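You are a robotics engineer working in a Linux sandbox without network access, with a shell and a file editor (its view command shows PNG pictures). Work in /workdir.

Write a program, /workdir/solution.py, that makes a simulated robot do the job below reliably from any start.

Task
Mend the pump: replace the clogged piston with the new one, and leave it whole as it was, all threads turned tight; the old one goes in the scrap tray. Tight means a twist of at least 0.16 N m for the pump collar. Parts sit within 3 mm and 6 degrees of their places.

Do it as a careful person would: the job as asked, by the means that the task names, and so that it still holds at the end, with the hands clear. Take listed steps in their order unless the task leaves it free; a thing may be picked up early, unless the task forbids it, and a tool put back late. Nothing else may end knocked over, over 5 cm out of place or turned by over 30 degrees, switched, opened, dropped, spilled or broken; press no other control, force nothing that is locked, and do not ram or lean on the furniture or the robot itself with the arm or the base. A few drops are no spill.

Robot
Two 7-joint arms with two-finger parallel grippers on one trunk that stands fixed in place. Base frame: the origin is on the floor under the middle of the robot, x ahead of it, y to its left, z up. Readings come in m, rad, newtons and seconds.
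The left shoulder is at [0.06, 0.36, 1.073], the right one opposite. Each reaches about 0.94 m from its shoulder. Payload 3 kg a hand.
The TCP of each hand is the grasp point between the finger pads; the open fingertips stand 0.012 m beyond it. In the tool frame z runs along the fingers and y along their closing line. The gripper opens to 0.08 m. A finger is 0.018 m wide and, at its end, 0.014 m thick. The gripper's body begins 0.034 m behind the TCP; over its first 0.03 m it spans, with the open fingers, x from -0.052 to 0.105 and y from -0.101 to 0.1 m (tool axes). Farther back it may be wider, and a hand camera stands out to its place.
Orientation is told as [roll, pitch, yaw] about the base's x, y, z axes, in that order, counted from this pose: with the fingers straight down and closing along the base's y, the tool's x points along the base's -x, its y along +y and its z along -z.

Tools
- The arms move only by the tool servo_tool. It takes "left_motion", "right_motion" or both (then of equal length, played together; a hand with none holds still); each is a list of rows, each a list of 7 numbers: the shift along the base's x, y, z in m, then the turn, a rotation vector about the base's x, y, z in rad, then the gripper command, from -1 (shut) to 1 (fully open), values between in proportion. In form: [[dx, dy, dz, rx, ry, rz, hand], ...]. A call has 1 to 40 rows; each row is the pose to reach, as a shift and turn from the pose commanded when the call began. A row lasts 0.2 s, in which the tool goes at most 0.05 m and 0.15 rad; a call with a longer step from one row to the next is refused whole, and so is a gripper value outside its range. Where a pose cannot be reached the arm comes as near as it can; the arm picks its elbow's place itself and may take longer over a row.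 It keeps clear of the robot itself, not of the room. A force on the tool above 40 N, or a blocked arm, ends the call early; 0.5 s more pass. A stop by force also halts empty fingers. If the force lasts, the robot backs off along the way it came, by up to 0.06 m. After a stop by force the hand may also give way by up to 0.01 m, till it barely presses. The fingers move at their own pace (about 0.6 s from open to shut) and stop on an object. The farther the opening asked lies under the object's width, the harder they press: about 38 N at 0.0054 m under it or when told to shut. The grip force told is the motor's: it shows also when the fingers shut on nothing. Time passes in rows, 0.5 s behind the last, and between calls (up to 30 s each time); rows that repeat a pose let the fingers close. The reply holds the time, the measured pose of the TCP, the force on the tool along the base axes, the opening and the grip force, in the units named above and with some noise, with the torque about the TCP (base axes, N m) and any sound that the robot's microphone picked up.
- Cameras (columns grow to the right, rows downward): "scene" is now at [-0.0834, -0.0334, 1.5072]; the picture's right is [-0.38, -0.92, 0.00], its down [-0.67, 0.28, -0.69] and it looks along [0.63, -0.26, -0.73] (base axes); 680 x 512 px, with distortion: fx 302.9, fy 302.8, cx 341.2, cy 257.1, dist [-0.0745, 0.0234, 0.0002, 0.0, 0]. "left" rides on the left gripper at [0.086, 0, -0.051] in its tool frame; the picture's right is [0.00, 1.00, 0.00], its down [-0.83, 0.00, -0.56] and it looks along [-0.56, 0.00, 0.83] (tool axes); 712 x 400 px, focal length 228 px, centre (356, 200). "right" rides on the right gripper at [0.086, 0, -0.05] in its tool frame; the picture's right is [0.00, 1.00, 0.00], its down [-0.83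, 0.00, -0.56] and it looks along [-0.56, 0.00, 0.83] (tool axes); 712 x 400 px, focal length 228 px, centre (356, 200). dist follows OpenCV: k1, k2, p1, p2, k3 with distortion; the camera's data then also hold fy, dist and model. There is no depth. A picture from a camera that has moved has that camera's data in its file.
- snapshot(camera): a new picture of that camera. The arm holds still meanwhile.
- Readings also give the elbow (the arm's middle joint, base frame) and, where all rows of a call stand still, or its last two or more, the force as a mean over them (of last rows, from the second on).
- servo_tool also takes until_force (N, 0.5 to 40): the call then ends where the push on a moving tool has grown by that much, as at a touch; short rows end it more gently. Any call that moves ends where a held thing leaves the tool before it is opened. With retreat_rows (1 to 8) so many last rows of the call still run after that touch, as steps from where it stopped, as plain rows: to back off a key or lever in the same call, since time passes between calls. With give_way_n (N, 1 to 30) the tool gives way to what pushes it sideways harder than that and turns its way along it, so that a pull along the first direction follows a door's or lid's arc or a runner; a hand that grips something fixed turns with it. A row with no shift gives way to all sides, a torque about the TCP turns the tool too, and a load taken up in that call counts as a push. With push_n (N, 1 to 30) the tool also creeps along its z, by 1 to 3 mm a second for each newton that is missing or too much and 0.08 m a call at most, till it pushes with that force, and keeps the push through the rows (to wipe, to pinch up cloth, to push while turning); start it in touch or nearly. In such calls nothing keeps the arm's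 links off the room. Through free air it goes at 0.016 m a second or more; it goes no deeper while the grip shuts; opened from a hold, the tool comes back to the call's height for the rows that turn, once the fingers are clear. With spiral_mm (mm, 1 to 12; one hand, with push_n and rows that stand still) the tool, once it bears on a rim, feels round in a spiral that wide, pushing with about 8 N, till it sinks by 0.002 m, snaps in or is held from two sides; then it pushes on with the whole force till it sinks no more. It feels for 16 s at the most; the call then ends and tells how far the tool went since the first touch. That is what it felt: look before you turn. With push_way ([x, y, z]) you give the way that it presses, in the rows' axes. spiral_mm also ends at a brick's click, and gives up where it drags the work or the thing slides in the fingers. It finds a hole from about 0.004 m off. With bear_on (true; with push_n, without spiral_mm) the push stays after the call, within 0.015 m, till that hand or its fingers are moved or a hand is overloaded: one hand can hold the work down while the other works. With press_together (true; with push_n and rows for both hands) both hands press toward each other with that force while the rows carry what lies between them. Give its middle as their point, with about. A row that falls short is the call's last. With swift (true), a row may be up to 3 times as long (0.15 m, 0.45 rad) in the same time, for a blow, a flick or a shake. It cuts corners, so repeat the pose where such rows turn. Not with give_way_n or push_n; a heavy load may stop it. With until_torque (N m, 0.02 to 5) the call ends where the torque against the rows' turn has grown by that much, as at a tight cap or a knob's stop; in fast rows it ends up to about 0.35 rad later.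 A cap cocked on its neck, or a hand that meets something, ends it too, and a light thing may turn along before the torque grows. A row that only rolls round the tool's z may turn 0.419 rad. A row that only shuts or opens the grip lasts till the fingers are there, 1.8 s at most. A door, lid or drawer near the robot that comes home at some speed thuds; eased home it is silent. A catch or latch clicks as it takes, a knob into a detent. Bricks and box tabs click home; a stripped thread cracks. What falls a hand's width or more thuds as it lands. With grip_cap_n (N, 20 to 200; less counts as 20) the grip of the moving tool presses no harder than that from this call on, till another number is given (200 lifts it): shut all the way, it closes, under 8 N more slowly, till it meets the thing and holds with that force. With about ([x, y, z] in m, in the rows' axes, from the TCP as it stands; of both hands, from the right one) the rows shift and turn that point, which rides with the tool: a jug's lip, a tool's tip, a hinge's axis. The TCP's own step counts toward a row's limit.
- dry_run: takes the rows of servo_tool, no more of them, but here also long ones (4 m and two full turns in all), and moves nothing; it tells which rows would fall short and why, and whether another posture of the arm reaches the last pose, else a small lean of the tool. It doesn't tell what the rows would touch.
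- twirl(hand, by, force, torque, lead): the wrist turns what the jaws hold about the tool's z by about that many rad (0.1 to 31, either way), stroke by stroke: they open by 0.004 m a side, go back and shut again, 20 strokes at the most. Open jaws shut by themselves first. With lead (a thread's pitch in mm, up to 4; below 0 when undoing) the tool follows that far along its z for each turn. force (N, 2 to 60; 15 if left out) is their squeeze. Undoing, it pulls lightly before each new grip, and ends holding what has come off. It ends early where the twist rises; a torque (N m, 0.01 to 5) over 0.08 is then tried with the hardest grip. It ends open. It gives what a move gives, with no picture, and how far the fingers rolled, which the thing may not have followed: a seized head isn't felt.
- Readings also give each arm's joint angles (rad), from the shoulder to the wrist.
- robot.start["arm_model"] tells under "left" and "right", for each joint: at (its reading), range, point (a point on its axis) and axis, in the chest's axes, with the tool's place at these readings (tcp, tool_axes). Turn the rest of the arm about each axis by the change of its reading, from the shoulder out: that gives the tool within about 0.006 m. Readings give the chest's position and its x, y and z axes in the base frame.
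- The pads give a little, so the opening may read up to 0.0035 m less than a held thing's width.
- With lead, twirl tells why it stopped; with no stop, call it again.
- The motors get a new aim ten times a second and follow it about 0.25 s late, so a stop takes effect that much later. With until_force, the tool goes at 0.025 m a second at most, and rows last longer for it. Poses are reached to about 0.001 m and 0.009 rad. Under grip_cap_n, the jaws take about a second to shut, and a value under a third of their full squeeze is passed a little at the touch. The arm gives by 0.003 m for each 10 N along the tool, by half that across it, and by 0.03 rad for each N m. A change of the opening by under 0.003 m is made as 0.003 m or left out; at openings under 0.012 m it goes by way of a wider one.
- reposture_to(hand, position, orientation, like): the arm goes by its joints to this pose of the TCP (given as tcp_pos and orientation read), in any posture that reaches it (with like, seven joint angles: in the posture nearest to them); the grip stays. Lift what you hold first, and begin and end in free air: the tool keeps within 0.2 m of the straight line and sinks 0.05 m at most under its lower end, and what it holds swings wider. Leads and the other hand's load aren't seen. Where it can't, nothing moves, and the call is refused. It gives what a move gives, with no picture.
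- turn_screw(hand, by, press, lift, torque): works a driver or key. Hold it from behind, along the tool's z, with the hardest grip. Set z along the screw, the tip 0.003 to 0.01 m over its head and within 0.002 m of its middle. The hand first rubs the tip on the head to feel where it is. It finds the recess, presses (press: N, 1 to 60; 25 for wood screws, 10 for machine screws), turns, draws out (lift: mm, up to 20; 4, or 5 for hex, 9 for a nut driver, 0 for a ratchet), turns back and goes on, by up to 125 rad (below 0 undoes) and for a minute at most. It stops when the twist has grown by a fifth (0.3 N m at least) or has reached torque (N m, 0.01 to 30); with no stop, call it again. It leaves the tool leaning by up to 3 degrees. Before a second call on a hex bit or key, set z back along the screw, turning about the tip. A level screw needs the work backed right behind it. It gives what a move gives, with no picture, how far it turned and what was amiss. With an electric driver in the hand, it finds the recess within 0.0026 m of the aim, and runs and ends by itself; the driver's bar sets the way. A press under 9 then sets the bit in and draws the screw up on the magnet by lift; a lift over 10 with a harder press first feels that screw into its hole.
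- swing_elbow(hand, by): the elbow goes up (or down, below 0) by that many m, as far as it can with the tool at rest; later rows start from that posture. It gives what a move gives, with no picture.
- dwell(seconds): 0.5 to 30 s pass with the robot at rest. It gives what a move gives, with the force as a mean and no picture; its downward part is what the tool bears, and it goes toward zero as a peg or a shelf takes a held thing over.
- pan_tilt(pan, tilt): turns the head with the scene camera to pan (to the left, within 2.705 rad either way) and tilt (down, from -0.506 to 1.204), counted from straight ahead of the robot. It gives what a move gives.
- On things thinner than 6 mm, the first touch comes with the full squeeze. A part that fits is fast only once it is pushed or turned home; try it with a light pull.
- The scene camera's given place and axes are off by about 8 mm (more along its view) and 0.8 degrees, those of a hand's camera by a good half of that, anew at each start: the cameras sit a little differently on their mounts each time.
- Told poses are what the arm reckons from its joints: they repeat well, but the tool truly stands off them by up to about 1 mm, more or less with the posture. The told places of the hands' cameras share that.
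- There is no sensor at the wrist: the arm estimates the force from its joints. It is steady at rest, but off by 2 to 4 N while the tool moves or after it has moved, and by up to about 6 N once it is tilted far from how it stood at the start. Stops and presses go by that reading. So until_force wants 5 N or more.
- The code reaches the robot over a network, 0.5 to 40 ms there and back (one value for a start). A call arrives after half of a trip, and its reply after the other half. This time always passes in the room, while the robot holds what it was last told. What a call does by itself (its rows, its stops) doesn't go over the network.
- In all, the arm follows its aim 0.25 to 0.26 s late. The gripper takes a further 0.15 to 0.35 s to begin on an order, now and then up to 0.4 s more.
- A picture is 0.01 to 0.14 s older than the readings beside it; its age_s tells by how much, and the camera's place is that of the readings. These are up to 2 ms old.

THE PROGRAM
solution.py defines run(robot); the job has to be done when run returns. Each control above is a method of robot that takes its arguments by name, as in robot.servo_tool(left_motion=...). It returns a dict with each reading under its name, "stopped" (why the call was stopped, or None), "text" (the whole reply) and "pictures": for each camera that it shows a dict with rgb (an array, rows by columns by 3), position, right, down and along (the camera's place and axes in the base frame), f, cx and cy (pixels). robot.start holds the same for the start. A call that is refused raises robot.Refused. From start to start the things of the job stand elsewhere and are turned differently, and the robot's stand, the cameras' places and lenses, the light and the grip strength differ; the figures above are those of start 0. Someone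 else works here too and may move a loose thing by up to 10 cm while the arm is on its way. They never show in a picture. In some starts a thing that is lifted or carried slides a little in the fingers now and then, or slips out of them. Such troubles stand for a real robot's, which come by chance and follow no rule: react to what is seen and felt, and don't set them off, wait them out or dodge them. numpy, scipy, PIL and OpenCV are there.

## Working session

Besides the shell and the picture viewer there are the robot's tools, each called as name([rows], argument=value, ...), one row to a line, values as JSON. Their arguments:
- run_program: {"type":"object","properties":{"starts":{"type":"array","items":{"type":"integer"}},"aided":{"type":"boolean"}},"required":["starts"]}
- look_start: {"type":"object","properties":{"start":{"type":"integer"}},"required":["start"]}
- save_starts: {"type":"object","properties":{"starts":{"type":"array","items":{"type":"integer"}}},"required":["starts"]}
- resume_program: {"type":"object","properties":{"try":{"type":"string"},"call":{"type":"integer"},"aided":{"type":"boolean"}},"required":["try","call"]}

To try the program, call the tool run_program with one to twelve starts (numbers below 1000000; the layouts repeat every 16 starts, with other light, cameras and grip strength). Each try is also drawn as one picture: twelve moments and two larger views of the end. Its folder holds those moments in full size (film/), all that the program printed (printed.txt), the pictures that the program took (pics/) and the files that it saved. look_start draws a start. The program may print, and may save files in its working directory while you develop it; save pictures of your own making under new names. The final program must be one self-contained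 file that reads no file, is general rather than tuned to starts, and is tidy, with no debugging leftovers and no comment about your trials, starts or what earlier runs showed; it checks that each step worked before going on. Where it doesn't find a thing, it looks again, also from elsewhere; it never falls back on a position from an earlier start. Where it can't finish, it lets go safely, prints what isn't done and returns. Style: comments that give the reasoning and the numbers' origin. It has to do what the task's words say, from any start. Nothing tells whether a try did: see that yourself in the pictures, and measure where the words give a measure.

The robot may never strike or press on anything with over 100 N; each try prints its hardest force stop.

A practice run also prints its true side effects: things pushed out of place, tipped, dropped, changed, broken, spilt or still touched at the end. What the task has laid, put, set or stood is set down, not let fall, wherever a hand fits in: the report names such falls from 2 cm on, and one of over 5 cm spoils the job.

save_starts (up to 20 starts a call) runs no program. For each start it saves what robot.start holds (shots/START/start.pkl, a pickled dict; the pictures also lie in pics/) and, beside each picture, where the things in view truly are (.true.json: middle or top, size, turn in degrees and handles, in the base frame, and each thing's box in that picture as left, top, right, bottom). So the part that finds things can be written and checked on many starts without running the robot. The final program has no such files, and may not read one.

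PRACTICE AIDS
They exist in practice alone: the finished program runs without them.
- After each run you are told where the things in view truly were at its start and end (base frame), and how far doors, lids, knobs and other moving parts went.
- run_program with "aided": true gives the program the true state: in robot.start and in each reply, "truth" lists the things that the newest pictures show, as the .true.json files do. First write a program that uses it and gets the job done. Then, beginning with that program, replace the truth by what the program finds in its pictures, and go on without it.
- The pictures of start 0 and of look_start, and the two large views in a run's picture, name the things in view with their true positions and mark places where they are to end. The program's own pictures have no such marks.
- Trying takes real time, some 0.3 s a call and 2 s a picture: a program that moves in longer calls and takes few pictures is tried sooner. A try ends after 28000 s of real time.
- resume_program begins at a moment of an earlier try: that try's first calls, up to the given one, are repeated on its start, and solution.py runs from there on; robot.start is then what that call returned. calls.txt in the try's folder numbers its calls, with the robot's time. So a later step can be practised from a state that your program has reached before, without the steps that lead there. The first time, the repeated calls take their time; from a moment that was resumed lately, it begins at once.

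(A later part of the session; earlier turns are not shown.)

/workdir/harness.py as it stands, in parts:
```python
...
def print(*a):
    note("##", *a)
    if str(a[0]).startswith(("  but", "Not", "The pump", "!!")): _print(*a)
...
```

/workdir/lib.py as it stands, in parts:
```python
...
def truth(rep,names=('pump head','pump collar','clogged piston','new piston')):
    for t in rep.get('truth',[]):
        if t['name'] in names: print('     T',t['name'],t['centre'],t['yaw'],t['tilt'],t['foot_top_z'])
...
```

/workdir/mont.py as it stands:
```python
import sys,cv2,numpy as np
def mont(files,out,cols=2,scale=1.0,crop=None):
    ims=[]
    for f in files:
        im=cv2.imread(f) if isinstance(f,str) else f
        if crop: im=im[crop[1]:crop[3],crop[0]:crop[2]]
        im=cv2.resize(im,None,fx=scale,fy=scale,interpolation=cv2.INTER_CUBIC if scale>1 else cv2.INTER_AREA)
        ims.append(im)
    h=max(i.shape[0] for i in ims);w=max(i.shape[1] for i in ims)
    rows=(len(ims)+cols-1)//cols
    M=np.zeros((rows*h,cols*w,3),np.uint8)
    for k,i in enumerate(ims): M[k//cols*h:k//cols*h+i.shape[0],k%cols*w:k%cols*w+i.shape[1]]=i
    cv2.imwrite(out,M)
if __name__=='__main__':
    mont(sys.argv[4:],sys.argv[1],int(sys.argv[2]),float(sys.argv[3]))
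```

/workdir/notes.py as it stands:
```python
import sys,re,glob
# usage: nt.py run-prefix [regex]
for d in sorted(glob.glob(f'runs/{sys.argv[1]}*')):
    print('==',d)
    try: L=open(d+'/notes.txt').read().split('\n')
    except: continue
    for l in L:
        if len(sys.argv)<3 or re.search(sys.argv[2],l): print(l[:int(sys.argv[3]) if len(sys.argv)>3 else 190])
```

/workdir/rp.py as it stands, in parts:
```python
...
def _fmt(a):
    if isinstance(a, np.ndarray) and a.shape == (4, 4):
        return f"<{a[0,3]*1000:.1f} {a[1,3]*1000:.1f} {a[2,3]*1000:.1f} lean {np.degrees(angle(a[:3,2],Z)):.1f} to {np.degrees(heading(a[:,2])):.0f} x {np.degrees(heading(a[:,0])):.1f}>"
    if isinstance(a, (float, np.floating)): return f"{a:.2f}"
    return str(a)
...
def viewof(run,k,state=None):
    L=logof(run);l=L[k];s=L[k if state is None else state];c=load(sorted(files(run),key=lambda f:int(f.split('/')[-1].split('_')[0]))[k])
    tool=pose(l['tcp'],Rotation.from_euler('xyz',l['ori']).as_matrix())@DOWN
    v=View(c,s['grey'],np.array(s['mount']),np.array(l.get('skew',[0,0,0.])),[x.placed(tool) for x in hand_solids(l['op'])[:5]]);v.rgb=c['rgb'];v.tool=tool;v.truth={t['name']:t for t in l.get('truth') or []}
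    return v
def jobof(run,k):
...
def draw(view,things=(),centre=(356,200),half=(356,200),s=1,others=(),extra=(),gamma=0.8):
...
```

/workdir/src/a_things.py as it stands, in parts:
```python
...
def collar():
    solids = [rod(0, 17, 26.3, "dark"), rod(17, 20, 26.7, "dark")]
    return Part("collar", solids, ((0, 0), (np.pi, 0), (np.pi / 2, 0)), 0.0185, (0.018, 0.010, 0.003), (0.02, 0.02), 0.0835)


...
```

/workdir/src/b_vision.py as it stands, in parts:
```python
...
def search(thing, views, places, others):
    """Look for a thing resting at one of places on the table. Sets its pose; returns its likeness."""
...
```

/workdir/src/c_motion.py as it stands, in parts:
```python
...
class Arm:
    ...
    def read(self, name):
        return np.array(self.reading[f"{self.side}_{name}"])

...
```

run_program(starts=[80,81,82,83,85,86,87,88], aided=true)

```text
start 80: the program ran to its end; ended at 618 s after 356 calls; force stops 0; side effects: none; picture: runs/031_start80/film.png
truly, at the start (base frame, m): new piston middle [0.851, -0.356, 0.782], turned -106.0 degrees; pump collar middle [0.75, -0.21, 0.834], turned 0.0 degrees; pump head middle [0.75, -0.23, 0.884], turned 0.0 degrees; clogged piston middle [0.75, -0.21, 0.84], turned 0.0 degrees; scrap top [0.49, -0.21, 0.744], turned 0.0 degrees
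truly, at the end (base frame, m): new piston middle [0.75, -0.21, 0.841], turned -94.0 degrees; pump collar middle [0.75, -0.21, 0.834], turned 45.0 degrees; pump head middle [0.75, -0.23, 0.884], turned 0.0 degrees; clogged piston middle [0.48, -0.21, 0.786], turned 10.0 degrees; scrap top [0.482, -0.21, 0.744], turned 0.0 degrees; leaflet middle [0.671, -0.022, 0.873], turned 1.0 degrees; scrap tray middle [0.482, -0.21, 0.755], turned 0.0 degrees; splash guard middle [0.41, 0.447, 0.793], turned -180.0 degrees; splash guard middle [0.41, 0.412, 0.793], turned -180.0 degrees; splash guard middle [0.41, 0.378, 0.793], turned -180.0 degrees; splash guard middle [0.41, 0.343, 0.793], turned -180.0 degrees
!! dropped head [-108.   -1.  119.]
  but: injected
!! dropped collar [-70.  -0. 142.]
  but: injected
The pump is mended and the clogged piston is in the scrap tray.

start 81: the program ran to its end; ended at 889 s after 393 calls; force stops 0; side effects: none; picture: runs/031_start81/film.png
truly, at the start (base frame, m): new piston middle [0.671, -0.097, 0.782], turned 163.0 degrees; pump collar middle [0.75, -0.01, 0.834], turned 0.0 degrees; pump head middle [0.75, -0.03, 0.884], turned 0.0 degrees; clogged piston middle [0.75, -0.01, 0.84], turned 0.0 degrees; scrap top [0.49, -0.01, 0.744], turned 0.0 degrees; leaflet middle [0.729, 0.175, 0.873], turned 3.0 degrees; leaflet middle [0.705, 0.401, 0.873], turned 180.0 degrees
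truly, at the end (base frame, m): new piston middle [0.671, -0.097, 0.782], turned 163.0 degrees; pump collar middle [0.623, -0.037, 0.762], turned 46.0 degrees; pump head middle [0.606, -0.026, 0.752], turned 30.0 degrees; clogged piston middle [0.75, -0.01, 0.84], turned 0.0 degrees; scrap top [0.489, -0.01, 0.744], turned 0.0 degrees; splash guard middle [0.41, 0.542, 0.793], turned 180.0 degrees; scrap tray middle [0.489, -0.01, 0.755], turned 0.0 degrees; splash guard middle [0.41, 0.577, 0.793], turned 180.0 degrees; splash guard middle [0.41, 0.612, 0.793], turned 180.0 degrees; splash guard middle [0.41, 0.647, 0.793], turned 180.0 degrees
!! dropped head [-120.   -0.  121.]
  but: injected
!! dropped collar [-73.   0. 122.]
  but: injected
Not finished, because the head is not to be found. Still to do: find the parts, and all after it.

start 82: the program ran to its end; ended at 826 s after 439 calls; force stops 0; side effects: none; picture: runs/031_start82/film.png
truly, at the start (base frame, m): new piston middle [0.891, -0.462, 0.782], turned 105.0 degrees; pump collar middle [0.7, -0.29, 0.834], turned -45.0 degrees; pump head middle [0.686, -0.304, 0.884], turned -45.0 degrees; clogged piston middle [0.7, -0.29, 0.84], turned -45.0 degrees; scrap top [0.516, -0.106, 0.744], turned -45.0 degrees; leaflet middle [0.791, -0.128, 0.873], turned -46.0 degrees; scrap tray middle [0.516, -0.106, 0.755], turned -45.0 degrees
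truly, at the end (base frame, m): new piston middle [0.7, -0.29, 0.84], turned -43.0 degrees; pump collar middle [0.7, -0.29, 0.834], turned 176.0 degrees; pump head middle [0.686, -0.304, 0.884], turned -45.0 degrees; clogged piston middle [0.517, -0.103, 0.786], turned -27.0 degrees; scrap top [0.515, -0.106, 0.744], turned -46.0 degrees; leaflet middle [0.791, -0.128, 0.873], turned -46.0 degrees; scrap tray middle [0.515, -0.106, 0.755], turned -46.0 degrees
!! dropped head [-48.  -1. 171.]
  but: injected
!! dropped collar [ -1.   0. 171.]
  but: injected
The pump is mended and the clogged piston is in the scrap tray.

start 83: the program ran to its end; ended at 534 s after 335 calls; force stops 0; side effects: none; picture: runs/031_start83/film.png
truly, at the start (base frame, m): new piston middle [0.855, -0.22, 0.782], turned -111.0 degrees; pump collar middle [0.7, -0.11, 0.834], turned 0.0 degrees; pump head middle [0.7, -0.13, 0.884], turned 0.0 degrees; clogged piston middle [0.7, -0.11, 0.84], turned 0.0 degrees; scrap top [0.44, -0.11, 0.744], turned 0.0 degrees; leaflet middle [0.706, 0.085, 0.873], turned -1.0 degrees; leaflet middle [0.655, 0.301, 0.873], turned -180.0 degrees
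truly, at the end (base frame, m): new piston middle [0.7, -0.11, 0.84], turned 99.0 degrees; pump collar middle [0.7, -0.11, 0.834], turned -25.0 degrees; pump head middle [0.7, -0.13, 0.884], turned 0.0 degrees; clogged piston middle [0.438, -0.11, 0.786], turned 10.0 degrees; scrap top [0.439, -0.11, 0.744], turned 0.0 degrees; leaflet middle [0.706, 0.085, 0.873], turned -1.0 degrees; scrap tray middle [0.439, -0.11, 0.755], turned 0.0 degrees; splash guard middle [0.36, 0.512, 0.793], turned -180.0 degrees; splash guard middle [0.36, 0.478, 0.793], turned -180.0 degrees; splash guard middle [0.36, 0.547, 0.793], turned -180.0 degrees; splash guard middle [0.36, 0.443, 0.793], turned -180.0 degrees
!! dropped head [-96.   0. 121.]
  but: injected
!! dropped collar [-68.   0. 143.]
  but: injected
The pump is mended and the clogged piston is in the scrap tray.

start 85: the program ran to its end; ended at 1037 s after 686 calls; force stops 0; side effects: none; picture: runs/031_start85/film.png
truly, at the start (base frame, m): new piston middle [0.673, -0.159, 0.782], turned 135.0 degrees; pump collar middle [0.7, -0.06, 0.834], turned 0.0 degrees; pump head middle [0.7, -0.08, 0.884], turned 0.0 degrees; clogged piston middle [0.7, -0.06, 0.84], turned 0.0 degrees; scrap top [0.44, -0.06, 0.744], turned 0.0 degrees; leaflet middle [0.655, 0.351, 0.873], turned -180.0 degrees; leaflet middle [0.793, 0.095, 0.873], turned 0.0 degrees; scrap tray middle [0.44, -0.06, 0.755], turned 0.0 degrees
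truly, at the end (base frame, m): new piston middle [0.699, -0.06, 0.84], turned 136.0 degrees; pump collar middle [0.602, -0.039, 0.753], turned -79.0 degrees; pump head middle [0.498, -0.16, 0.752], turned 94.0 degrees; clogged piston middle [0.438, -0.06, 0.786], turned 10.0 degrees; scrap top [0.44, -0.06, 0.744], turned 0.0 degrees; leaflet middle [0.793, 0.095, 0.873], turned 0.0 degrees; scrap tray middle [0.44, -0.06, 0.755], turned 0.0 degrees; splash guard middle [0.36, 0.493, 0.793], turned -180.0 degrees; splash guard middle [0.36, 0.528, 0.793], turned -180.0 degrees; splash guard middle [0.36, 0.562, 0.793], turned -180.0 degrees; splash guard middle [0.36, 0.597, 0.793], turned -180.0 degrees
!! dropped head [-54.  -0. 162.]
  but: injected
!! dropped collar [-51.  -0. 187.]
  but: injected
  but: the hand met something on its way to the collar
  but: the fingertip does not feel the collar
  but: the fingertip does not feel the collar
  but: the fingertip does not feel the collar
  but: the fingertip does not feel the collar
  but: the fingertip does not feel the collar
  but: the fingertip does not feel the collar
  but: the fingertip does not feel the collar
  but: the fingertip does not feel the collar
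  but: the fingertip does not feel the collar
  but: the fingertip does not feel the collar
  but: the fingertip does not feel the collar
  but: the fingertip does not feel the collar
  but: the fingertip does not feel the collar
  but: the fingertip does not feel the collar
  but: the fingertip does not feel the collar
  but: the fingertip does not feel the collar
  but: the fingertip does not feel the collar
Not finished, because too many goes have failed. Still to do: put the collar on, and all after it.

start 86: the program ran to its end; ended at 931 s after 490 calls; force stops 0; side effects: none; picture: runs/031_start86/film.png
truly, at the start (base frame, m): new piston middle [0.917, -0.451, 0.782], turned -111.0 degrees; pump collar middle [0.771, -0.219, 0.834], turned -45.0 degrees; pump head middle [0.757, -0.233, 0.884], turned -45.0 degrees; clogged piston middle [0.771, -0.219, 0.84], turned -45.0 degrees; scrap top [0.587, -0.035, 0.744], turned -45.0 degrees; scrap tray middle [0.587, -0.035, 0.755], turned -45.0 degrees; leaflet middle [0.898, -0.08, 0.873], turned -46.0 degrees
truly, at the end (base frame, m): new piston middle [0.771, -0.22, 0.84], turned 171.0 degrees; pump collar middle [0.771, -0.219, 0.834], turned -1.0 degrees; pump head middle [0.757, -0.233, 0.884], turned -45.0 degrees; clogged piston middle [0.584, -0.028, 0.786], turned -30.0 degrees; scrap top [0.582, -0.031, 0.744], turned -44.0 degrees; leaflet middle [0.899, -0.08, 0.873], turned -46.0 degrees; scrap tray middle [0.582, -0.031, 0.755], turned -44.0 degrees
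!! dropped head [-54.  -1. 162.]
  but: injected
!! dropped collar [-50.   0. 188.]
  but: injected
The pump is mended and the clogged piston is in the scrap tray.

start 87: the program ran to its end; ended at 692 s after 416 calls; force stops 0; side effects: none; picture: runs/031_start87/film.png
truly, at the start (base frame, m): new piston middle [0.771, -0.29, 0.782], turned 175.0 degrees; pump collar middle [0.7, -0.21, 0.834], turned 0.0 degrees; pump head middle [0.7, -0.23, 0.884], turned 0.0 degrees; clogged piston middle [0.7, -0.21, 0.84], turned 0.0 degrees; scrap top [0.44, -0.21, 0.744], turned 0.0 degrees; leaflet middle [0.6, -0.017, 0.873], turned 1.0 degrees; leaflet middle [0.655, 0.201, 0.873], turned -180.0 degrees; scrap tray middle [0.44, -0.21, 0.755], turned 0.0 degrees
truly, at the end (base frame, m): new piston middle [0.7, -0.21, 0.84], turned 129.0 degrees; pump collar middle [0.7, -0.21, 0.834], turned -142.0 degrees; pump head middle [0.7, -0.23, 0.884], turned 0.0 degrees; clogged piston middle [0.44, -0.21, 0.786], turned 10.0 degrees; scrap top [0.44, -0.21, 0.744], turned 0.0 degrees; leaflet middle [0.6, -0.017, 0.873], turned 1.0 degrees; scrap tray middle [0.44, -0.21, 0.755], turned 0.0 degrees; splash guard middle [0.36, 0.447, 0.793], turned -180.0 degrees; splash guard middle [0.36, 0.412, 0.793], turned -180.0 degrees; splash guard middle [0.36, 0.378, 0.793], turned -180.0 degrees; splash guard middle [0.36, 0.343, 0.793], turned -180.0 degrees
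!! dropped head [-114.    0.   96.]
  but: injected
!! dropped collar [ -0.   0. 166.]
  but: injected
  but: stopped in row 9 (right hand): the held thing left the tool; the commanded pose is now the measured one
The pump is mended and the clogged piston is in the scrap tray.

start 88: the program ran to its end; ended at 711 s after 404 calls; force stops 0; side effects: none; picture: runs/031_start88/film.png
truly, at the start (base frame, m): new piston middle [0.764, -0.143, 0.782], turned -147.0 degrees; pump collar middle [0.7, -0.06, 0.834], turned 0.0 degrees; pump head middle [0.7, -0.08, 0.884], turned 0.0 degrees; clogged piston middle [0.7, -0.06, 0.84], turned 0.0 degrees; scrap top [0.44, -0.06, 0.744], turned 0.0 degrees; leaflet middle [0.701, 0.127, 0.873], turned 3.0 degrees; leaflet middle [0.655, 0.351, 0.873], turned -180.0 degrees; scrap tray middle [0.44, -0.06, 0.755], turned 0.0 degrees
truly, at the end (base frame, m): new piston middle [0.7, -0.06, 0.84], turned -107.0 degrees; pump collar middle [0.7, -0.06, 0.834], turned -147.0 degrees; pump head middle [0.7, -0.08, 0.884], turned 0.0 degrees; clogged piston middle [0.439, -0.059, 0.786], turned 20.0 degrees; scrap top [0.44, -0.06, 0.744], turned 0.0 degrees; leaflet middle [0.701, 0.127, 0.873], turned 3.0 degrees; scrap tray middle [0.44, -0.06, 0.755], turned 0.0 degrees; splash guard middle [0.36, 0.493, 0.793], turned -180.0 degrees; splash guard middle [0.36, 0.528, 0.793], turned -180.0 degrees; splash guard middle [0.36, 0.562, 0.793], turned -180.0 degrees; splash guard middle [0.36, 0.597, 0.793], turned -180.0 degrees
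!! dropped head [-48.   0. 168.]
  but: injected
!! dropped collar [ -0.  -0. 172.]
  but: injected
The pump is mended and the clogged piston is in the scrap tray.
```

```bash
cd /workdir; python3 notes.py 031 "(find|tumbled) (head|collar) 0.[6-9]|drag|stops|slid" 100 | awk '/^==/{n=0} n++<9' | cut -c1-100; python3 notes.py 031_start85 "collar|cost" 150 | sed -n '/put the collar on/,$p' | head -12; cat > t45.py <<'EOF'
exec(open('rp.py').read())
import re
run='031_start85';N=open(f'runs/{run}/notes.txt').read();k=int(re.search(r'p(\d+) *##   but: the hand met',N)[1])
ims=[]
for i in (k,k+3,k+4):
    j=jobof(run,i+(i>k)*4);s=j.scene;v=viewof(run,i);ims.append(draw(v,[s.collar,s.holder],np.array([.602,-.039,.753]),(80,70),3));print(_fmt(s.collar.T),[t for n,t in v.truth.items() if 'collar' in n])
cv2.imwrite('v/a.png',np.hstack(ims))
EOF
python3 t45.py
```

```text
== runs/031_start80
 115.3 p14 find head 0.93 <651.8 -215.8 755.1 lean 83.5 to -150 x -62.1>
 249.9 p22 find collar 0.87 <645.5 -147.7 739.5 lean 0.0 to 28 x 72.1>
 444.8 p35 stops [8.53 8.53 8.53 8.53 8.53 8.54]
 500.6 p38 stops [5.74 5.74 5.74 5.75 5.75 5.75]
== runs/031_start81
 110.9 p14 find head 0.94 <609.0 -44.1 762.8 lean 179.9 to -148 x 60.7>
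 247.3 p22 find collar 0.72 <618.3 -33.3 759.3 lean 56.7 to -37 x -35.3>
 268.1 p25 tumbled collar 0.87 <619.7 -40.8 752.8 lean 30.7 to 44 x 76.5>
 268.1 p25 find head 0.62 <297.5 162.1 757.3 lean 90.0 to -147 x 122.7>
 300.6 p28 find head 0.74 <296.4 211.7 755.9 lean 90.9 to -151 x 118.7>
 559.3 p51 find head 0.61 <474.0 -165.2 764.1 lean 180.0 to -71 x 167.6>
 638.5 p57 tumbled head 0.72 <716.0 102.5 749.2 lean 121.2 to -80 x -167.3>
 638.5 p57 find head 0.60 <404.7 -165.3 763.9 lean 180.0 to -29 x -162.6>
== runs/031_start82
 112.6 p14 find head 0.71 <509.1 -284.6 755.2 lean 90.5 to 14 x -76.3>
 139.3 p17 tumbled head 0.95 <521.3 -281.3 763.0 lean 179.3 to -119 x -67.5>
 274.5 p22 find collar 0.89 <699.2 -288.7 831.9 lean 0.9 to -79 x -44.9>
 535.4 p41 stops [13.26 13.26 13.26 13.26 13.26 13.27]
 593.4 p44 stops [10.9  13.23 13.23 13.24 13.24 13.24]
 656.3 p47 stops [5.97 5.98 5.99 5.99 5.99 6.02]
 711.7 p50 stops [1.39 1.39 1.39 1.39 1.39 1.39]
== runs/031_start83
 111.7 p14 find head 0.86 <547.0 -107.7 739.9 lean 0.0 to -50 x -90.9>
 256.0 p22 tumbled collar 0.78 <527.1 -110.3 768.6 lean 11.3 to 3 x -77.1>
 436.4 p35 drag head 0 [ 0.55 -0.11  0.78  0.    0.    0.    0.78] [  24.57 -107.22   -0.  ]
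 455.7 p35 slid [  24.69 -106.45    0.7 ] [-1.5  2.7  6.1]
== runs/031_start85
 112.4 p14 find head 0.88 <477.1 -164.7 739.2 lean 0.1 to -5 x 4.7>
 234.0 p19 find collar 0.86 <616.8 -23.6 765.1 lean 90.0 to 89 x 97.6>
 323.8 p30 drag collar 0.08 [ 0.64 -0.06  0.8   0.    0.    0.    0.4 ] [  -8.21 -109.69   -0.  ]
 340.7 p30 slid [  -8.8  -109.71  -34.44] [-1.   0.1  1. ]
 361.9 p34 find collar 0.82 <601.7 -39.7 760.3 lean 180.0 to 31 x 34.4>
 384.0 p37 stops [11.86 11.86 11.91 11.91 11.92 11.92]
 444.9 p42 drag collar 0.08 [ 0.62 -0.08  0.77  0.    0.    0.    0.38] [   2.65 -109.97   -0.  ]
 479.7 p46 drag collar 0.08 [ 0.62 -0.08  0.77  0.    0.    0.    0.38] [   2.5  -109.97   -0.  ]
== runs/031_start86
 112.9 p14 find head 0.62 <770.4 -106.7 757.8 lean 96.5 to -111 x -20.1>
 140.8 p17 tumbled head 0.89 <764.8 -119.6 763.7 lean 178.7 to -16 x -24.2>
 277.0 p22 find collar 0.80 <626.5 -155.6 765.3 lean 89.4 to 62 x 64.1>
 379.9 p34 stops [6.17 6.17 6.17 6.3  6.46 6.47]
 438.6 p37 stops [3.39 3.39 3.39 3.39 3.39 3.39]
 606.7 p46 drag head 0.08 [ 0.72 -0.13  0.78  0.18  0.08 -0.   -1.17] [-104.49  -34.37   -0.  ]
 624.1 p46 slid [-101.71  -34.83    0.17] [ 3.3 -0.5  4. ]
 645.3 p50 stops [12.94 12.95 12.95 12.95 12.95 12.95]
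== runs/031_start87
 114.7 p14 find head 0.91 <579.7 -233.4 755.1 lean 89.6 to -26 x -115.6>
 246.3 p22 find collar 0.96 <699.6 -209.6 831.6 lean 1.5 to -49 x 0.2>
 528.9 p46 stops [8.15 8.16 8.16 8.16 8.17 8.21]
 582.7 p49 stops [5.73 5.74 5.77 5.77 5.77 5.77]
== runs/031_start88
 109.5 p14 find head 0.94 <598.8 -128.8 754.5 lean 90.1 to -169 x -79.1>
 240.2 p22 find collar 0.95 <699.1 -59.5 831.2 lean 0.4 to -87 x 0.3>
 486.1 p41 stops [8.18 8.18 8.19 8.19 8.45 8.48]
 540.7 p44 stops [5.74 5.74 5.74 5.75 5.75 5.75]
 601.4 p47 stops [1.4 1.4 1.4 1.4 1.4 1.4]
 323.8 p30 ## put the collar on
 323.8 p30 drag collar 0.08 [ 0.64 -0.06  0.8   0.    0.    0.    0.4 ] [  -8.21 -109.69   -0.  ]
 361.9 p34 check collar 0.00 <608.3 -132.2 765.3 lean 87.9 to 101 x 105.1> moved [-1.15  0.59  0.02]
 361.9 p34 check collar 0.07 <699.8 -61.2 816.3 lean 4.1 to -107 x -0.2> moved [ -0.16  -1.3  -11.64]
 361.9 p34 check collar 0.10 <699.7 -57.1 845.5 lean 8.8 to 92 x -0.7> moved [-0.22  2.74 -7.38]
 361.9 p34 way round collar 0.82 0.47 <601.7 -39.7 760.3 lean 180.0 to 31 x 34.4>
 361.9 p34 find collar 0.82 <601.7 -39.7 760.3 lean 180.0 to 31 x 34.4>
 384.0 p37 check collar 0.77 <602.5 -38.8 762.4 lean 179.9 to -6 x 34.3> moved [0.79 0.85 2.1 ]
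 384.0 p37 way round collar 0.78 0.52 <602.5 -38.9 762.8 lean 179.8 to -25 x 34.2>
 384.0 p37 plan cost 1.79 0.05 [array([ 0.6 , -0.04,  0.76,  0.01,  0.  , -0.  ,  1.99]), array([ 0.61, -0.18,  0.76,  0.  , -0.01,  0.  ,  0.44])]
 419.7 p38 check collar 0.66 <602.6 -40.0 763.1 lean 179.8 to -8 x -65.5> moved [ 0.09 -1.09  0.34]
 422.6 p38 ##   but: the hand met something on its way to the collar
<602.5 -38.9 762.8 lean 179.8 to -25 x -65.8> [{'name': 'pump collar', 'centre': [0.602, -0.039, 0.753], 'size': [0.054, 0.054, 0.02], 'yaw': -79.0, 'tilt': 173, 'foot_top_z': [0.739, 0.767]}]
<602.0 -40.2 762.9 lean 179.8 to -12 x -65.6> [{'name': 'pump collar', 'centre': [0.602, -0.039, 0.753], 'size': [0.054, 0.054, 0.02], 'yaw': -79.0, 'tilt': 173, 'foot_top_z': [0.739, 0.767]}]
<602.0 -40.2 762.9 lean 179.8 to -12 x -65.6> [{'name': 'pump collar', 'centre': [0.602, -0.039, 0.753], 'size': [0.054, 0.054, 0.02], 'yaw': -79.0, 'tilt': 173, 'foot_top_z': [0.739, 0.767]}]
```

View /workdir/v/a.png

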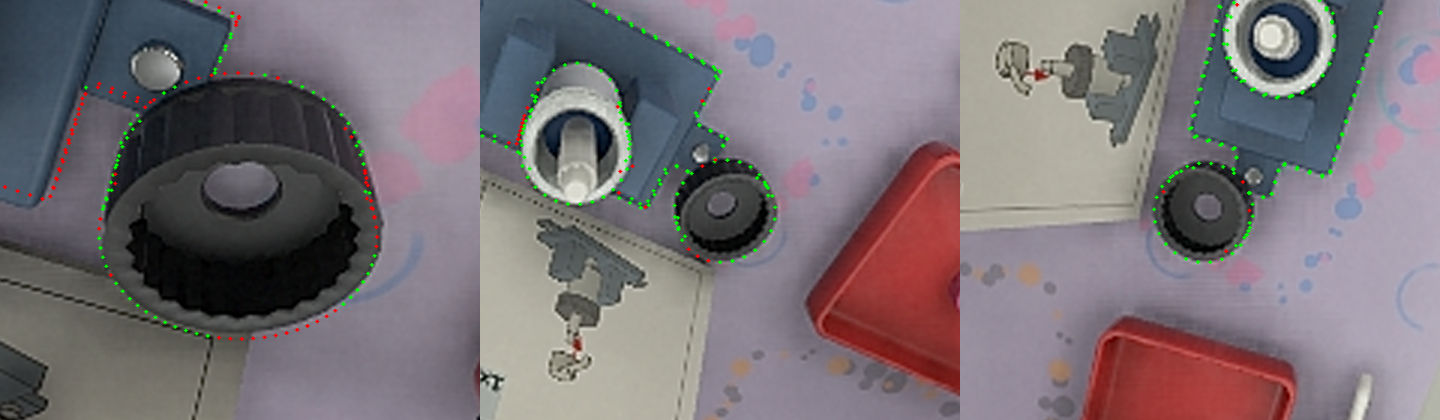

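```bash
cd /workdir && ls && ls src && wc -l src/* && cat final.py build.sh
```

```text
ba.py
build.sh
d0.pkl
ds.py
dv.py
e1.py
e2.py
e2base.py
e3.py
ed.py
final.py
final_solution.py
harness.py
lib.py
m1.py
m2.py
mont.py
notes.py
pics
rp.py
runs
shots
solution.py
src
src_v1
src_v2
src_v3
src_v4
start0
t1.py
t10.py
t11.py
t12.py
t13.py
t14.py
t15.py
t16.py
t17.py
t18.py
t19.py
t2.py
t20.py
t21.py
t22.py
t23.py
t24.py
t25.py
t26.py
t27.py
t28.py
t29.py
t3.py
t30.py
t31.py
t32.py
t33.py
t34.py
t35.py
t36.py
t37.py
t38.py
t39.py
t4.py
t40.py
t41.py
t42.py
t43.py
t44.py
t45.py
t5.py
t6.py
t7.py
t8.py
t9.py
v
vt.py
x_diag.py
x_drop.py
x_drop2.py
x_flip.py
x_reach.py
x_scan.py
x_servo.py
a_geom.py
a_things.py
b_vision.py
c_motion.py
d_scene.py
e_hand.py
f_job.py
head.txt
  154 src/a_geom.py
  112 src/a_things.py
  357 src/b_vision.py
  188 src/c_motion.py
  296 src/d_scene.py
  306 src/e_hand.py
  246 src/f_job.py
   10 src/head.txt
 1669 total
import ast,re
s=open('src/head.txt').read()+''.join(open(f'src/{f}.py').read() for f in 'a_geom a_things b_vision c_motion d_scene e_hand f_job'.split())
L=s.split('\n');drop=set()
for n in ast.walk(ast.parse(s)):
    if isinstance(n,ast.Expr) and isinstance(n.value,ast.Call) and getattr(n.value.func,'id','')=='note': drop|=set(range(n.lineno-1,n.end_lineno))
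s='\n'.join(l for i,l in enumerate(L) if i not in drop).rstrip('\n')+'\n'
ast.parse(s);assert 'note(' not in s and 'truth' not in s and 'open(' not in s
open('solution.py','w').write(s);open('final_solution.py','w').write(s)
print(len(s.split('\n')),'lines; longest',max(map(len,s.split('\n'))),'; over 120:',sum(len(l)>120 for l in s.split('\n')))
#!/bin/bash
# dev build: sources + harness (+ optional fault file)
cat src/a_geom.py src/a_things.py src/b_vision.py src/c_motion.py src/d_scene.py src/e_hand.py src/f_job.py harness.py $1 > solution.py
python3 -c "import ast;ast.parse(open('solution.py').read())" && python3 -m pyflakes solution.py 2>/dev/null
```

```bash
cd /workdir && cp -r src src_v5 && python3 final.py && cat src/head.txt src/a_geom.py src/a_things.py
```

```text
1648 lines; longest 128 ; over 120: 8
"""Mend the paint pump: swap its clogged piston for the new one and put it together again.

In the leaflet's order: pull the head off, unscrew the collar, lift the clogged
piston into the scrap tray, put the new one in, screw the collar on till it is
tight, and snap the head on with its spout as it was.

The right arm does the work. Its camera finds the things by laying models of
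them on the edges in its pictures; the last millimetres are found by touch.
Each step is checked, and the next one is chosen from what was last seen.
"""
from collections import namedtuple
from contextlib import suppress
from functools import lru_cache
from itertools import product

import cv2
import numpy as np
from scipy import ndimage
from scipy.spatial.transform import Rotation

# ----------------------------------------------------------------------------
# Geometry. A pose is a 4x4 matrix; lengths are in m, angles in rad.
# ----------------------------------------------------------------------------
X, Y, Z = np.eye(3)


def pose(place=(0, 0, 0), turn=(0, 0, 0)):
    """Pose from a position and a rotation (vector or matrix)."""
    turn = np.asarray(turn, float)
    T = np.eye(4)
    T[:3, :3] = turn if turn.ndim == 2 else cv2.Rodrigues(turn)[0]
    T[:3, 3] = place
    return T


def spin(turn):
    return pose(turn=turn)


def apply(T, points):
    return np.asarray(points) @ T[:3, :3].T + T[:3, 3]


def inverse(T):
    return pose(-T[:3, :3].T @ T[:3, 3], T[:3, :3].T)


def rotvec(T):
    return Rotation.from_matrix(T[:3, :3]).as_rotvec()


def norm(v):
    return np.linalg.norm(v, axis=-1)


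def angle(a, b):
    return np.arctan2(norm(np.cross(a, b)), np.dot(a, b))


def swing(a, b):
    """Rotation vector of the shortest turn that takes direction a to b."""
    axis = np.cross(a, b)
    return angle(a, b) * (axis / norm(axis) if norm(axis) > 1e-9 else X)


def heading(v):
    return np.arctan2(v[1], v[0])


def wrap(a):
    return (a + np.pi) % (2 * np.pi) - np.pi


def upright(T):
    """Within 2.5 degrees."""
    return T[2, 2] > 0.999


def nudged(T, shift=(0, 0, 0), turn=(0, 0, 0)):
    """T shifted along, and turned about its own origin round, the base axes."""
    return pose(T[:3, 3] + shift, spin(turn)[:3, :3] @ T[:3, :3])


def raised(T, by):
    return nudged(T, by * Z)


def grid(*axes):
    return np.stack(np.meshgrid(*axes, indexing="ij"), -1).reshape(-1, len(axes))


class Solid(namedtuple("Solid", "round T half colour")):
    """A cylinder along its own z (round) or a box, with its half sizes."""

    def placed(self, T):
        return self._replace(T=T @ self.T)

    def entry(self, origin, rays):
        """How far along each ray the solid begins; infinite for a miss."""
        o, d = apply(inverse(self.T), origin), rays @ self.T[:3, :3] + 1e-12
        a, b = (-self.half - o) / d, (self.half - o) / d
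        near, far = np.minimum(a, b).max(1), np.maximum(a, b).min(1)
        if self.round:
            dd, od = d[:, 0] ** 2 + d[:, 1] ** 2, d[:, :2] @ o[:2]
            square = od ** 2 - dd * (o[:2] @ o[:2] - self.half[0] ** 2)
            root = np.sqrt(np.maximum(square, 0))
            near, far = np.maximum(near, (-od - root) / dd), np.minimum(far, (-od + root) / dd)
        return np.where((near < far) & (near > 0), near, np.inf)

    def distance(self, points):
        """Distance of points from the surface, negative inside."""
        q = np.abs(apply(inverse(self.T), points))
        if self.round:
            q = np.stack([np.hypot(q[..., 0], q[..., 1]), q[..., 2]], -1) - self.half[1:]
        else:
            q = q - self.half
        return norm(np.maximum(q, 0)) + np.minimum(q.max(-1), 0)

    def skin(self, step):
        """Points all over the surface."""
        points = grid(*[np.linspace(-h, h, int(2 * h / step) + 2) for h in self.half])
        if self.round:
            points[:, :2] *= self.half[0] / np.maximum(norm(points[:, :2]), self.half[0])[:, None]
        points = apply(self.T, points)
        return points[self.distance(points) > -1e-6]

    def edges(self, eye, step):
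        """Points and tangents on all lines that can form the outline seen from eye."""
        points, tangents = [], []

        def line(middle, k):
            n = max(2, int(2 * self.half[k] / step))
            along = ((np.arange(n) + 0.5) / n * 2 - 1) * self.half[k]
            points.append(middle + np.outer(along, np.eye(3)[k]))
            tangents.append(np.tile(np.eye(3)[k], (n, 1)))

        if self.round:
            r, _, h = self.half
            a = np.linspace(0, 2 * np.pi, max(8, int(2 * np.pi * r / step)), endpoint=False)
            for z in (-h, h):
                points.append(np.stack([r * np.cos(a), r * np.sin(a), z + 0 * a], 1))
                tangents.append(np.stack([-np.sin(a), np.cos(a), 0 * a], 1))
            e = apply(inverse(self.T), eye)
            if norm(e[:2]) > r:
                for a in heading(e) + np.array([-1, 1]) * np.arccos(r / norm(e[:2])):
                    line(r * np.array([np.cos(a), np.sin(a), 0]), 2)
        else:
            for k in range(3):
                for signs in ((0, 1, 1), (0, 1, -1), (0, -1, 1), (0, -1, -1)):
                    line(np.roll(signs, k) * self.half, k)
        return apply(self.T, np.vstack(points)), np.vstack(tangents) @ self.T[:3, :3].T


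def rod(a, b, radius, colour=None):
    """Cylinder between two points, all in mm; a bare number is a height on the z axis."""
    a, b = (np.array(p if np.ndim(p) else (0, 0, p)) / 1000 for p in (a, b))
    half = np.array([radius / 1000, radius / 1000, norm(b - a) / 2])
    return Solid(True, pose((a + b) / 2, swing(Z, b - a)), half, colour)


def block(low, high, colour=None):
    """Box between two corners in mm."""
    low, high = np.array(low) / 1000, np.array(high) / 1000
    return Solid(False, pose((low + high) / 2), np.abs(high - low) / 2, colour)


# ----------------------------------------------------------------------------
# The things of the job and the hand. Sizes (mm) are the parts' own, measured
# from close pictures; each thing's origin is the middle of its underside.
# ----------------------------------------------------------------------------
def freedom(shift, turn, axes=np.eye(4)):
    """How far a pose may be off (one sigma), along and about the given axes."""
    return np.kron(np.eye(2), axes[:3, :3]) * np.r_[np.ones(3) * shift, np.ones(3) * turn]


class Thing:
    """A rigid thing: solids in its own frame, and its pose T while that is known.

    The first solid is the one that it is looked for by. rests are the ways it
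    can lie on a flat top, each as (lean of its axis, turn about that axis).
    hole is the height of the face that has a hole in its middle.
    """

    def __init__(self, name, solids, rests=((0, 0),), hole=None, T=None):
        self.name, self.solids, self.rests, self.hole, self.T = name, solids, rests, hole, T
        self.skin = np.vstack([s.skin(0.006) for s in solids])

    def placed(self, T=None):
        return [s.placed(self.T if T is None else T) for s in self.solids]

    def middle(self):
        return apply(self.T, self.skin.mean(0))

    def resting(self, place, way, rest=(0, 0)):
        """Its pose when it rests on a top with its middle over place, turned by way."""
        turn = spin(way * Z) @ spin(rest[0] * Y) @ spin(rest[1] * Z)
        x, y, _ = apply(turn, self.solids[-1].T[2, 3] / 2 * Z)
        return nudged(turn, place - (x, y, apply(turn, self.skin)[:, 2].min()))

    def leeway(self, shift, turn):
        """Freedom of a resting thing: along and round on the top, hardly up or over."""
        tipped = 0.005 if abs(self.T[2, 2]) > 0.999 else 0.08
        return freedom((shift, shift, 0.0005 + 0.03 * tipped), (tipped, tipped, turn))


class Part(Thing):
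    """A part of the pump, taken across its axis at one of holds (heights on the axis, the best first).

    On its side it can also be taken by two faces: faces is their distance, and how far from the axis the TCP
    is then. seat is the height of its underside over the table in the whole pump.
    """

    def __init__(self, name, solids, rests, hole, holds, faces, seat):
        super().__init__(name, solids, rests, hole)
        self.holds, self.faces, self.seat = holds, faces, seat
        self.core = [s for s in solids if norm(s.T[:2, 3]) < 1e-6]  # the cylinders on its axis
        self.round = len(self.core) == len(solids)

    def tips_back(self, rest, tip):
        """Whether it falls back into rest from tip off: its middle must still be rising at half as much again."""
        low, high = (self.resting(0 * Z, 0, (rest[0] + k * tip, rest[1])) for k in (1, 1.5))
        return apply(high - low, self.skin.mean(0))[2] > 0

    def spins(self, T):
        """Poses that look the same as T; of a lying part, only those with the y axis about level."""
        if not self.round:
            return [T]
        if abs(T[2, 2]) > 0.9:
            return [T @ spin(a * Z) for a in np.arange(36) * np.pi / 18]
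        return [T @ spin((heading(T[2]) + a + b) * Z) for a in (0, np.pi) for b in (0, -0.08, 0.08, -0.16, 0.16)]


def piston(name, foot, stem):
    solids = [rod(0, 15, 15.1, foot), rod(15, 73, 7.1, stem), rod(73, 83.8, 5, stem), rod(83.8, 85, 3.8, stem)]
    # Lying, it rests on foot and tip, so its axis dips by 6 degrees.
    return Part(name, solids, ((0, 0), (1.68, 0)), None, (0.06, 0.045, 0.03, 0.0075, 0.07, 0.08), (0.015, 0.0215), 0.058)


def collar():
    solids = [rod(0, 17, 26.3, "dark"), rod(17, 20, 26.7, "dark")]
    return Part("collar", solids, ((0, 0), (np.pi, 0), (np.pi / 2, 0)), 0.0185, (0.018, 0.010, 0.003), (0.02, 0.02), 0.0835)


def head():
    """The spout points along x; with the head on its side, the spout's end touches the table too."""
    solids = [rod(0, 20.8, 16.1, "white"), rod((10, 0, 17), (47, 0, 17), 4.5, "white"),
              rod((46, 0, 17), (52.2, 0, 8), 4.5, "white"), rod(20.8, 24, 13.6, "white")]
    rests = (0, 0), (np.pi, 0), (np.pi / 2, 1.33), (np.pi / 2, -1.33)
    return Part("head", solids, rests, 0, (0.0155, 0.008, 0.001), (0.024, 0.008), 0.132)


HOLDER = [block((-60.7, -40.5, 0), (60.7, 40.5, 6), "navy"), block((-82.6, -12.3, 0), (82.6, 12.3, 1.5), "navy"),
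          block((21, -20.3, 6), (41.6, 20.3, 59.5), "navy"), block((-41.6, -20.3, 6), (-21, 20.3, 59.5), "navy"),
          rod(32, 87, 20.4, "white"), rod(87, 97.5, 22.2, "white"), rod(97.5, 98.5, 16)]
TRAY = [block((-82, -56, 0), (82, 56, 4), "red"),
        block((-85, -60, 4), (85, -54, 28), "red"), block((-85, 54, 4), (85, 60, 28), "red"),
        block((-85, -54, 4), (-79, 54, 28), "red"), block((79, -54, 4), (85, 54, 28), "red")]
CUP = [rod(2, 11, 20, "brass"), block((-30, -26, 0), (30, 26, 2), "brass")]

# In m from here on. Heights over the table of the barrel's rim, the piston's tip and the tray's floor:
RIM, TIP, TRAY_FLOOR = 0.1005, 0.143, 0.004
PISTON_LENGTH, HEAD_HEIGHT, COLLAR_HEIGHT, COLLAR_WIDTH = 0.085, 0.024, 0.020, 0.053
PITCH = 0.003  # of the collar's right-hand thread, which takes three turns
PALM, FULLY_OPEN = 0.034, 0.08  # from the robot's data sheet
SLIDE = 0.025  # how far a part can slide down between the pads and still be held


def hand_solids(opening):
    """The hand in the tool frame: pads, fingers, palm, back, camera, its bracket, a lug opposite, and wrist."""
    gap = 500 * opening
    pads = [block((-9, s * gap, -3), (9, s * (gap + 15), 12), "dark") for s in (-1, 1)]
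    fingers = [rod((0, s * (gap + 14), -3), (0, s * (gap + 31), -40), 10, "white") for s in (-1, 1)]
    camera = block((-13, -15, -22), (13, 15, 4)).placed(pose((0.086, 0, -0.05), -0.59 * Y))
    return pads + fingers + [block((-22, -101, -60), (22, 101, -34)), block((-32, -104, -135), (32, 104, -60)),
                             camera, rod((30, 0, -96), (86, 0, -68), 14), block((-53, -17, -100), (-22, 17, -43)),
                             rod(-100, -260, 52)]
```

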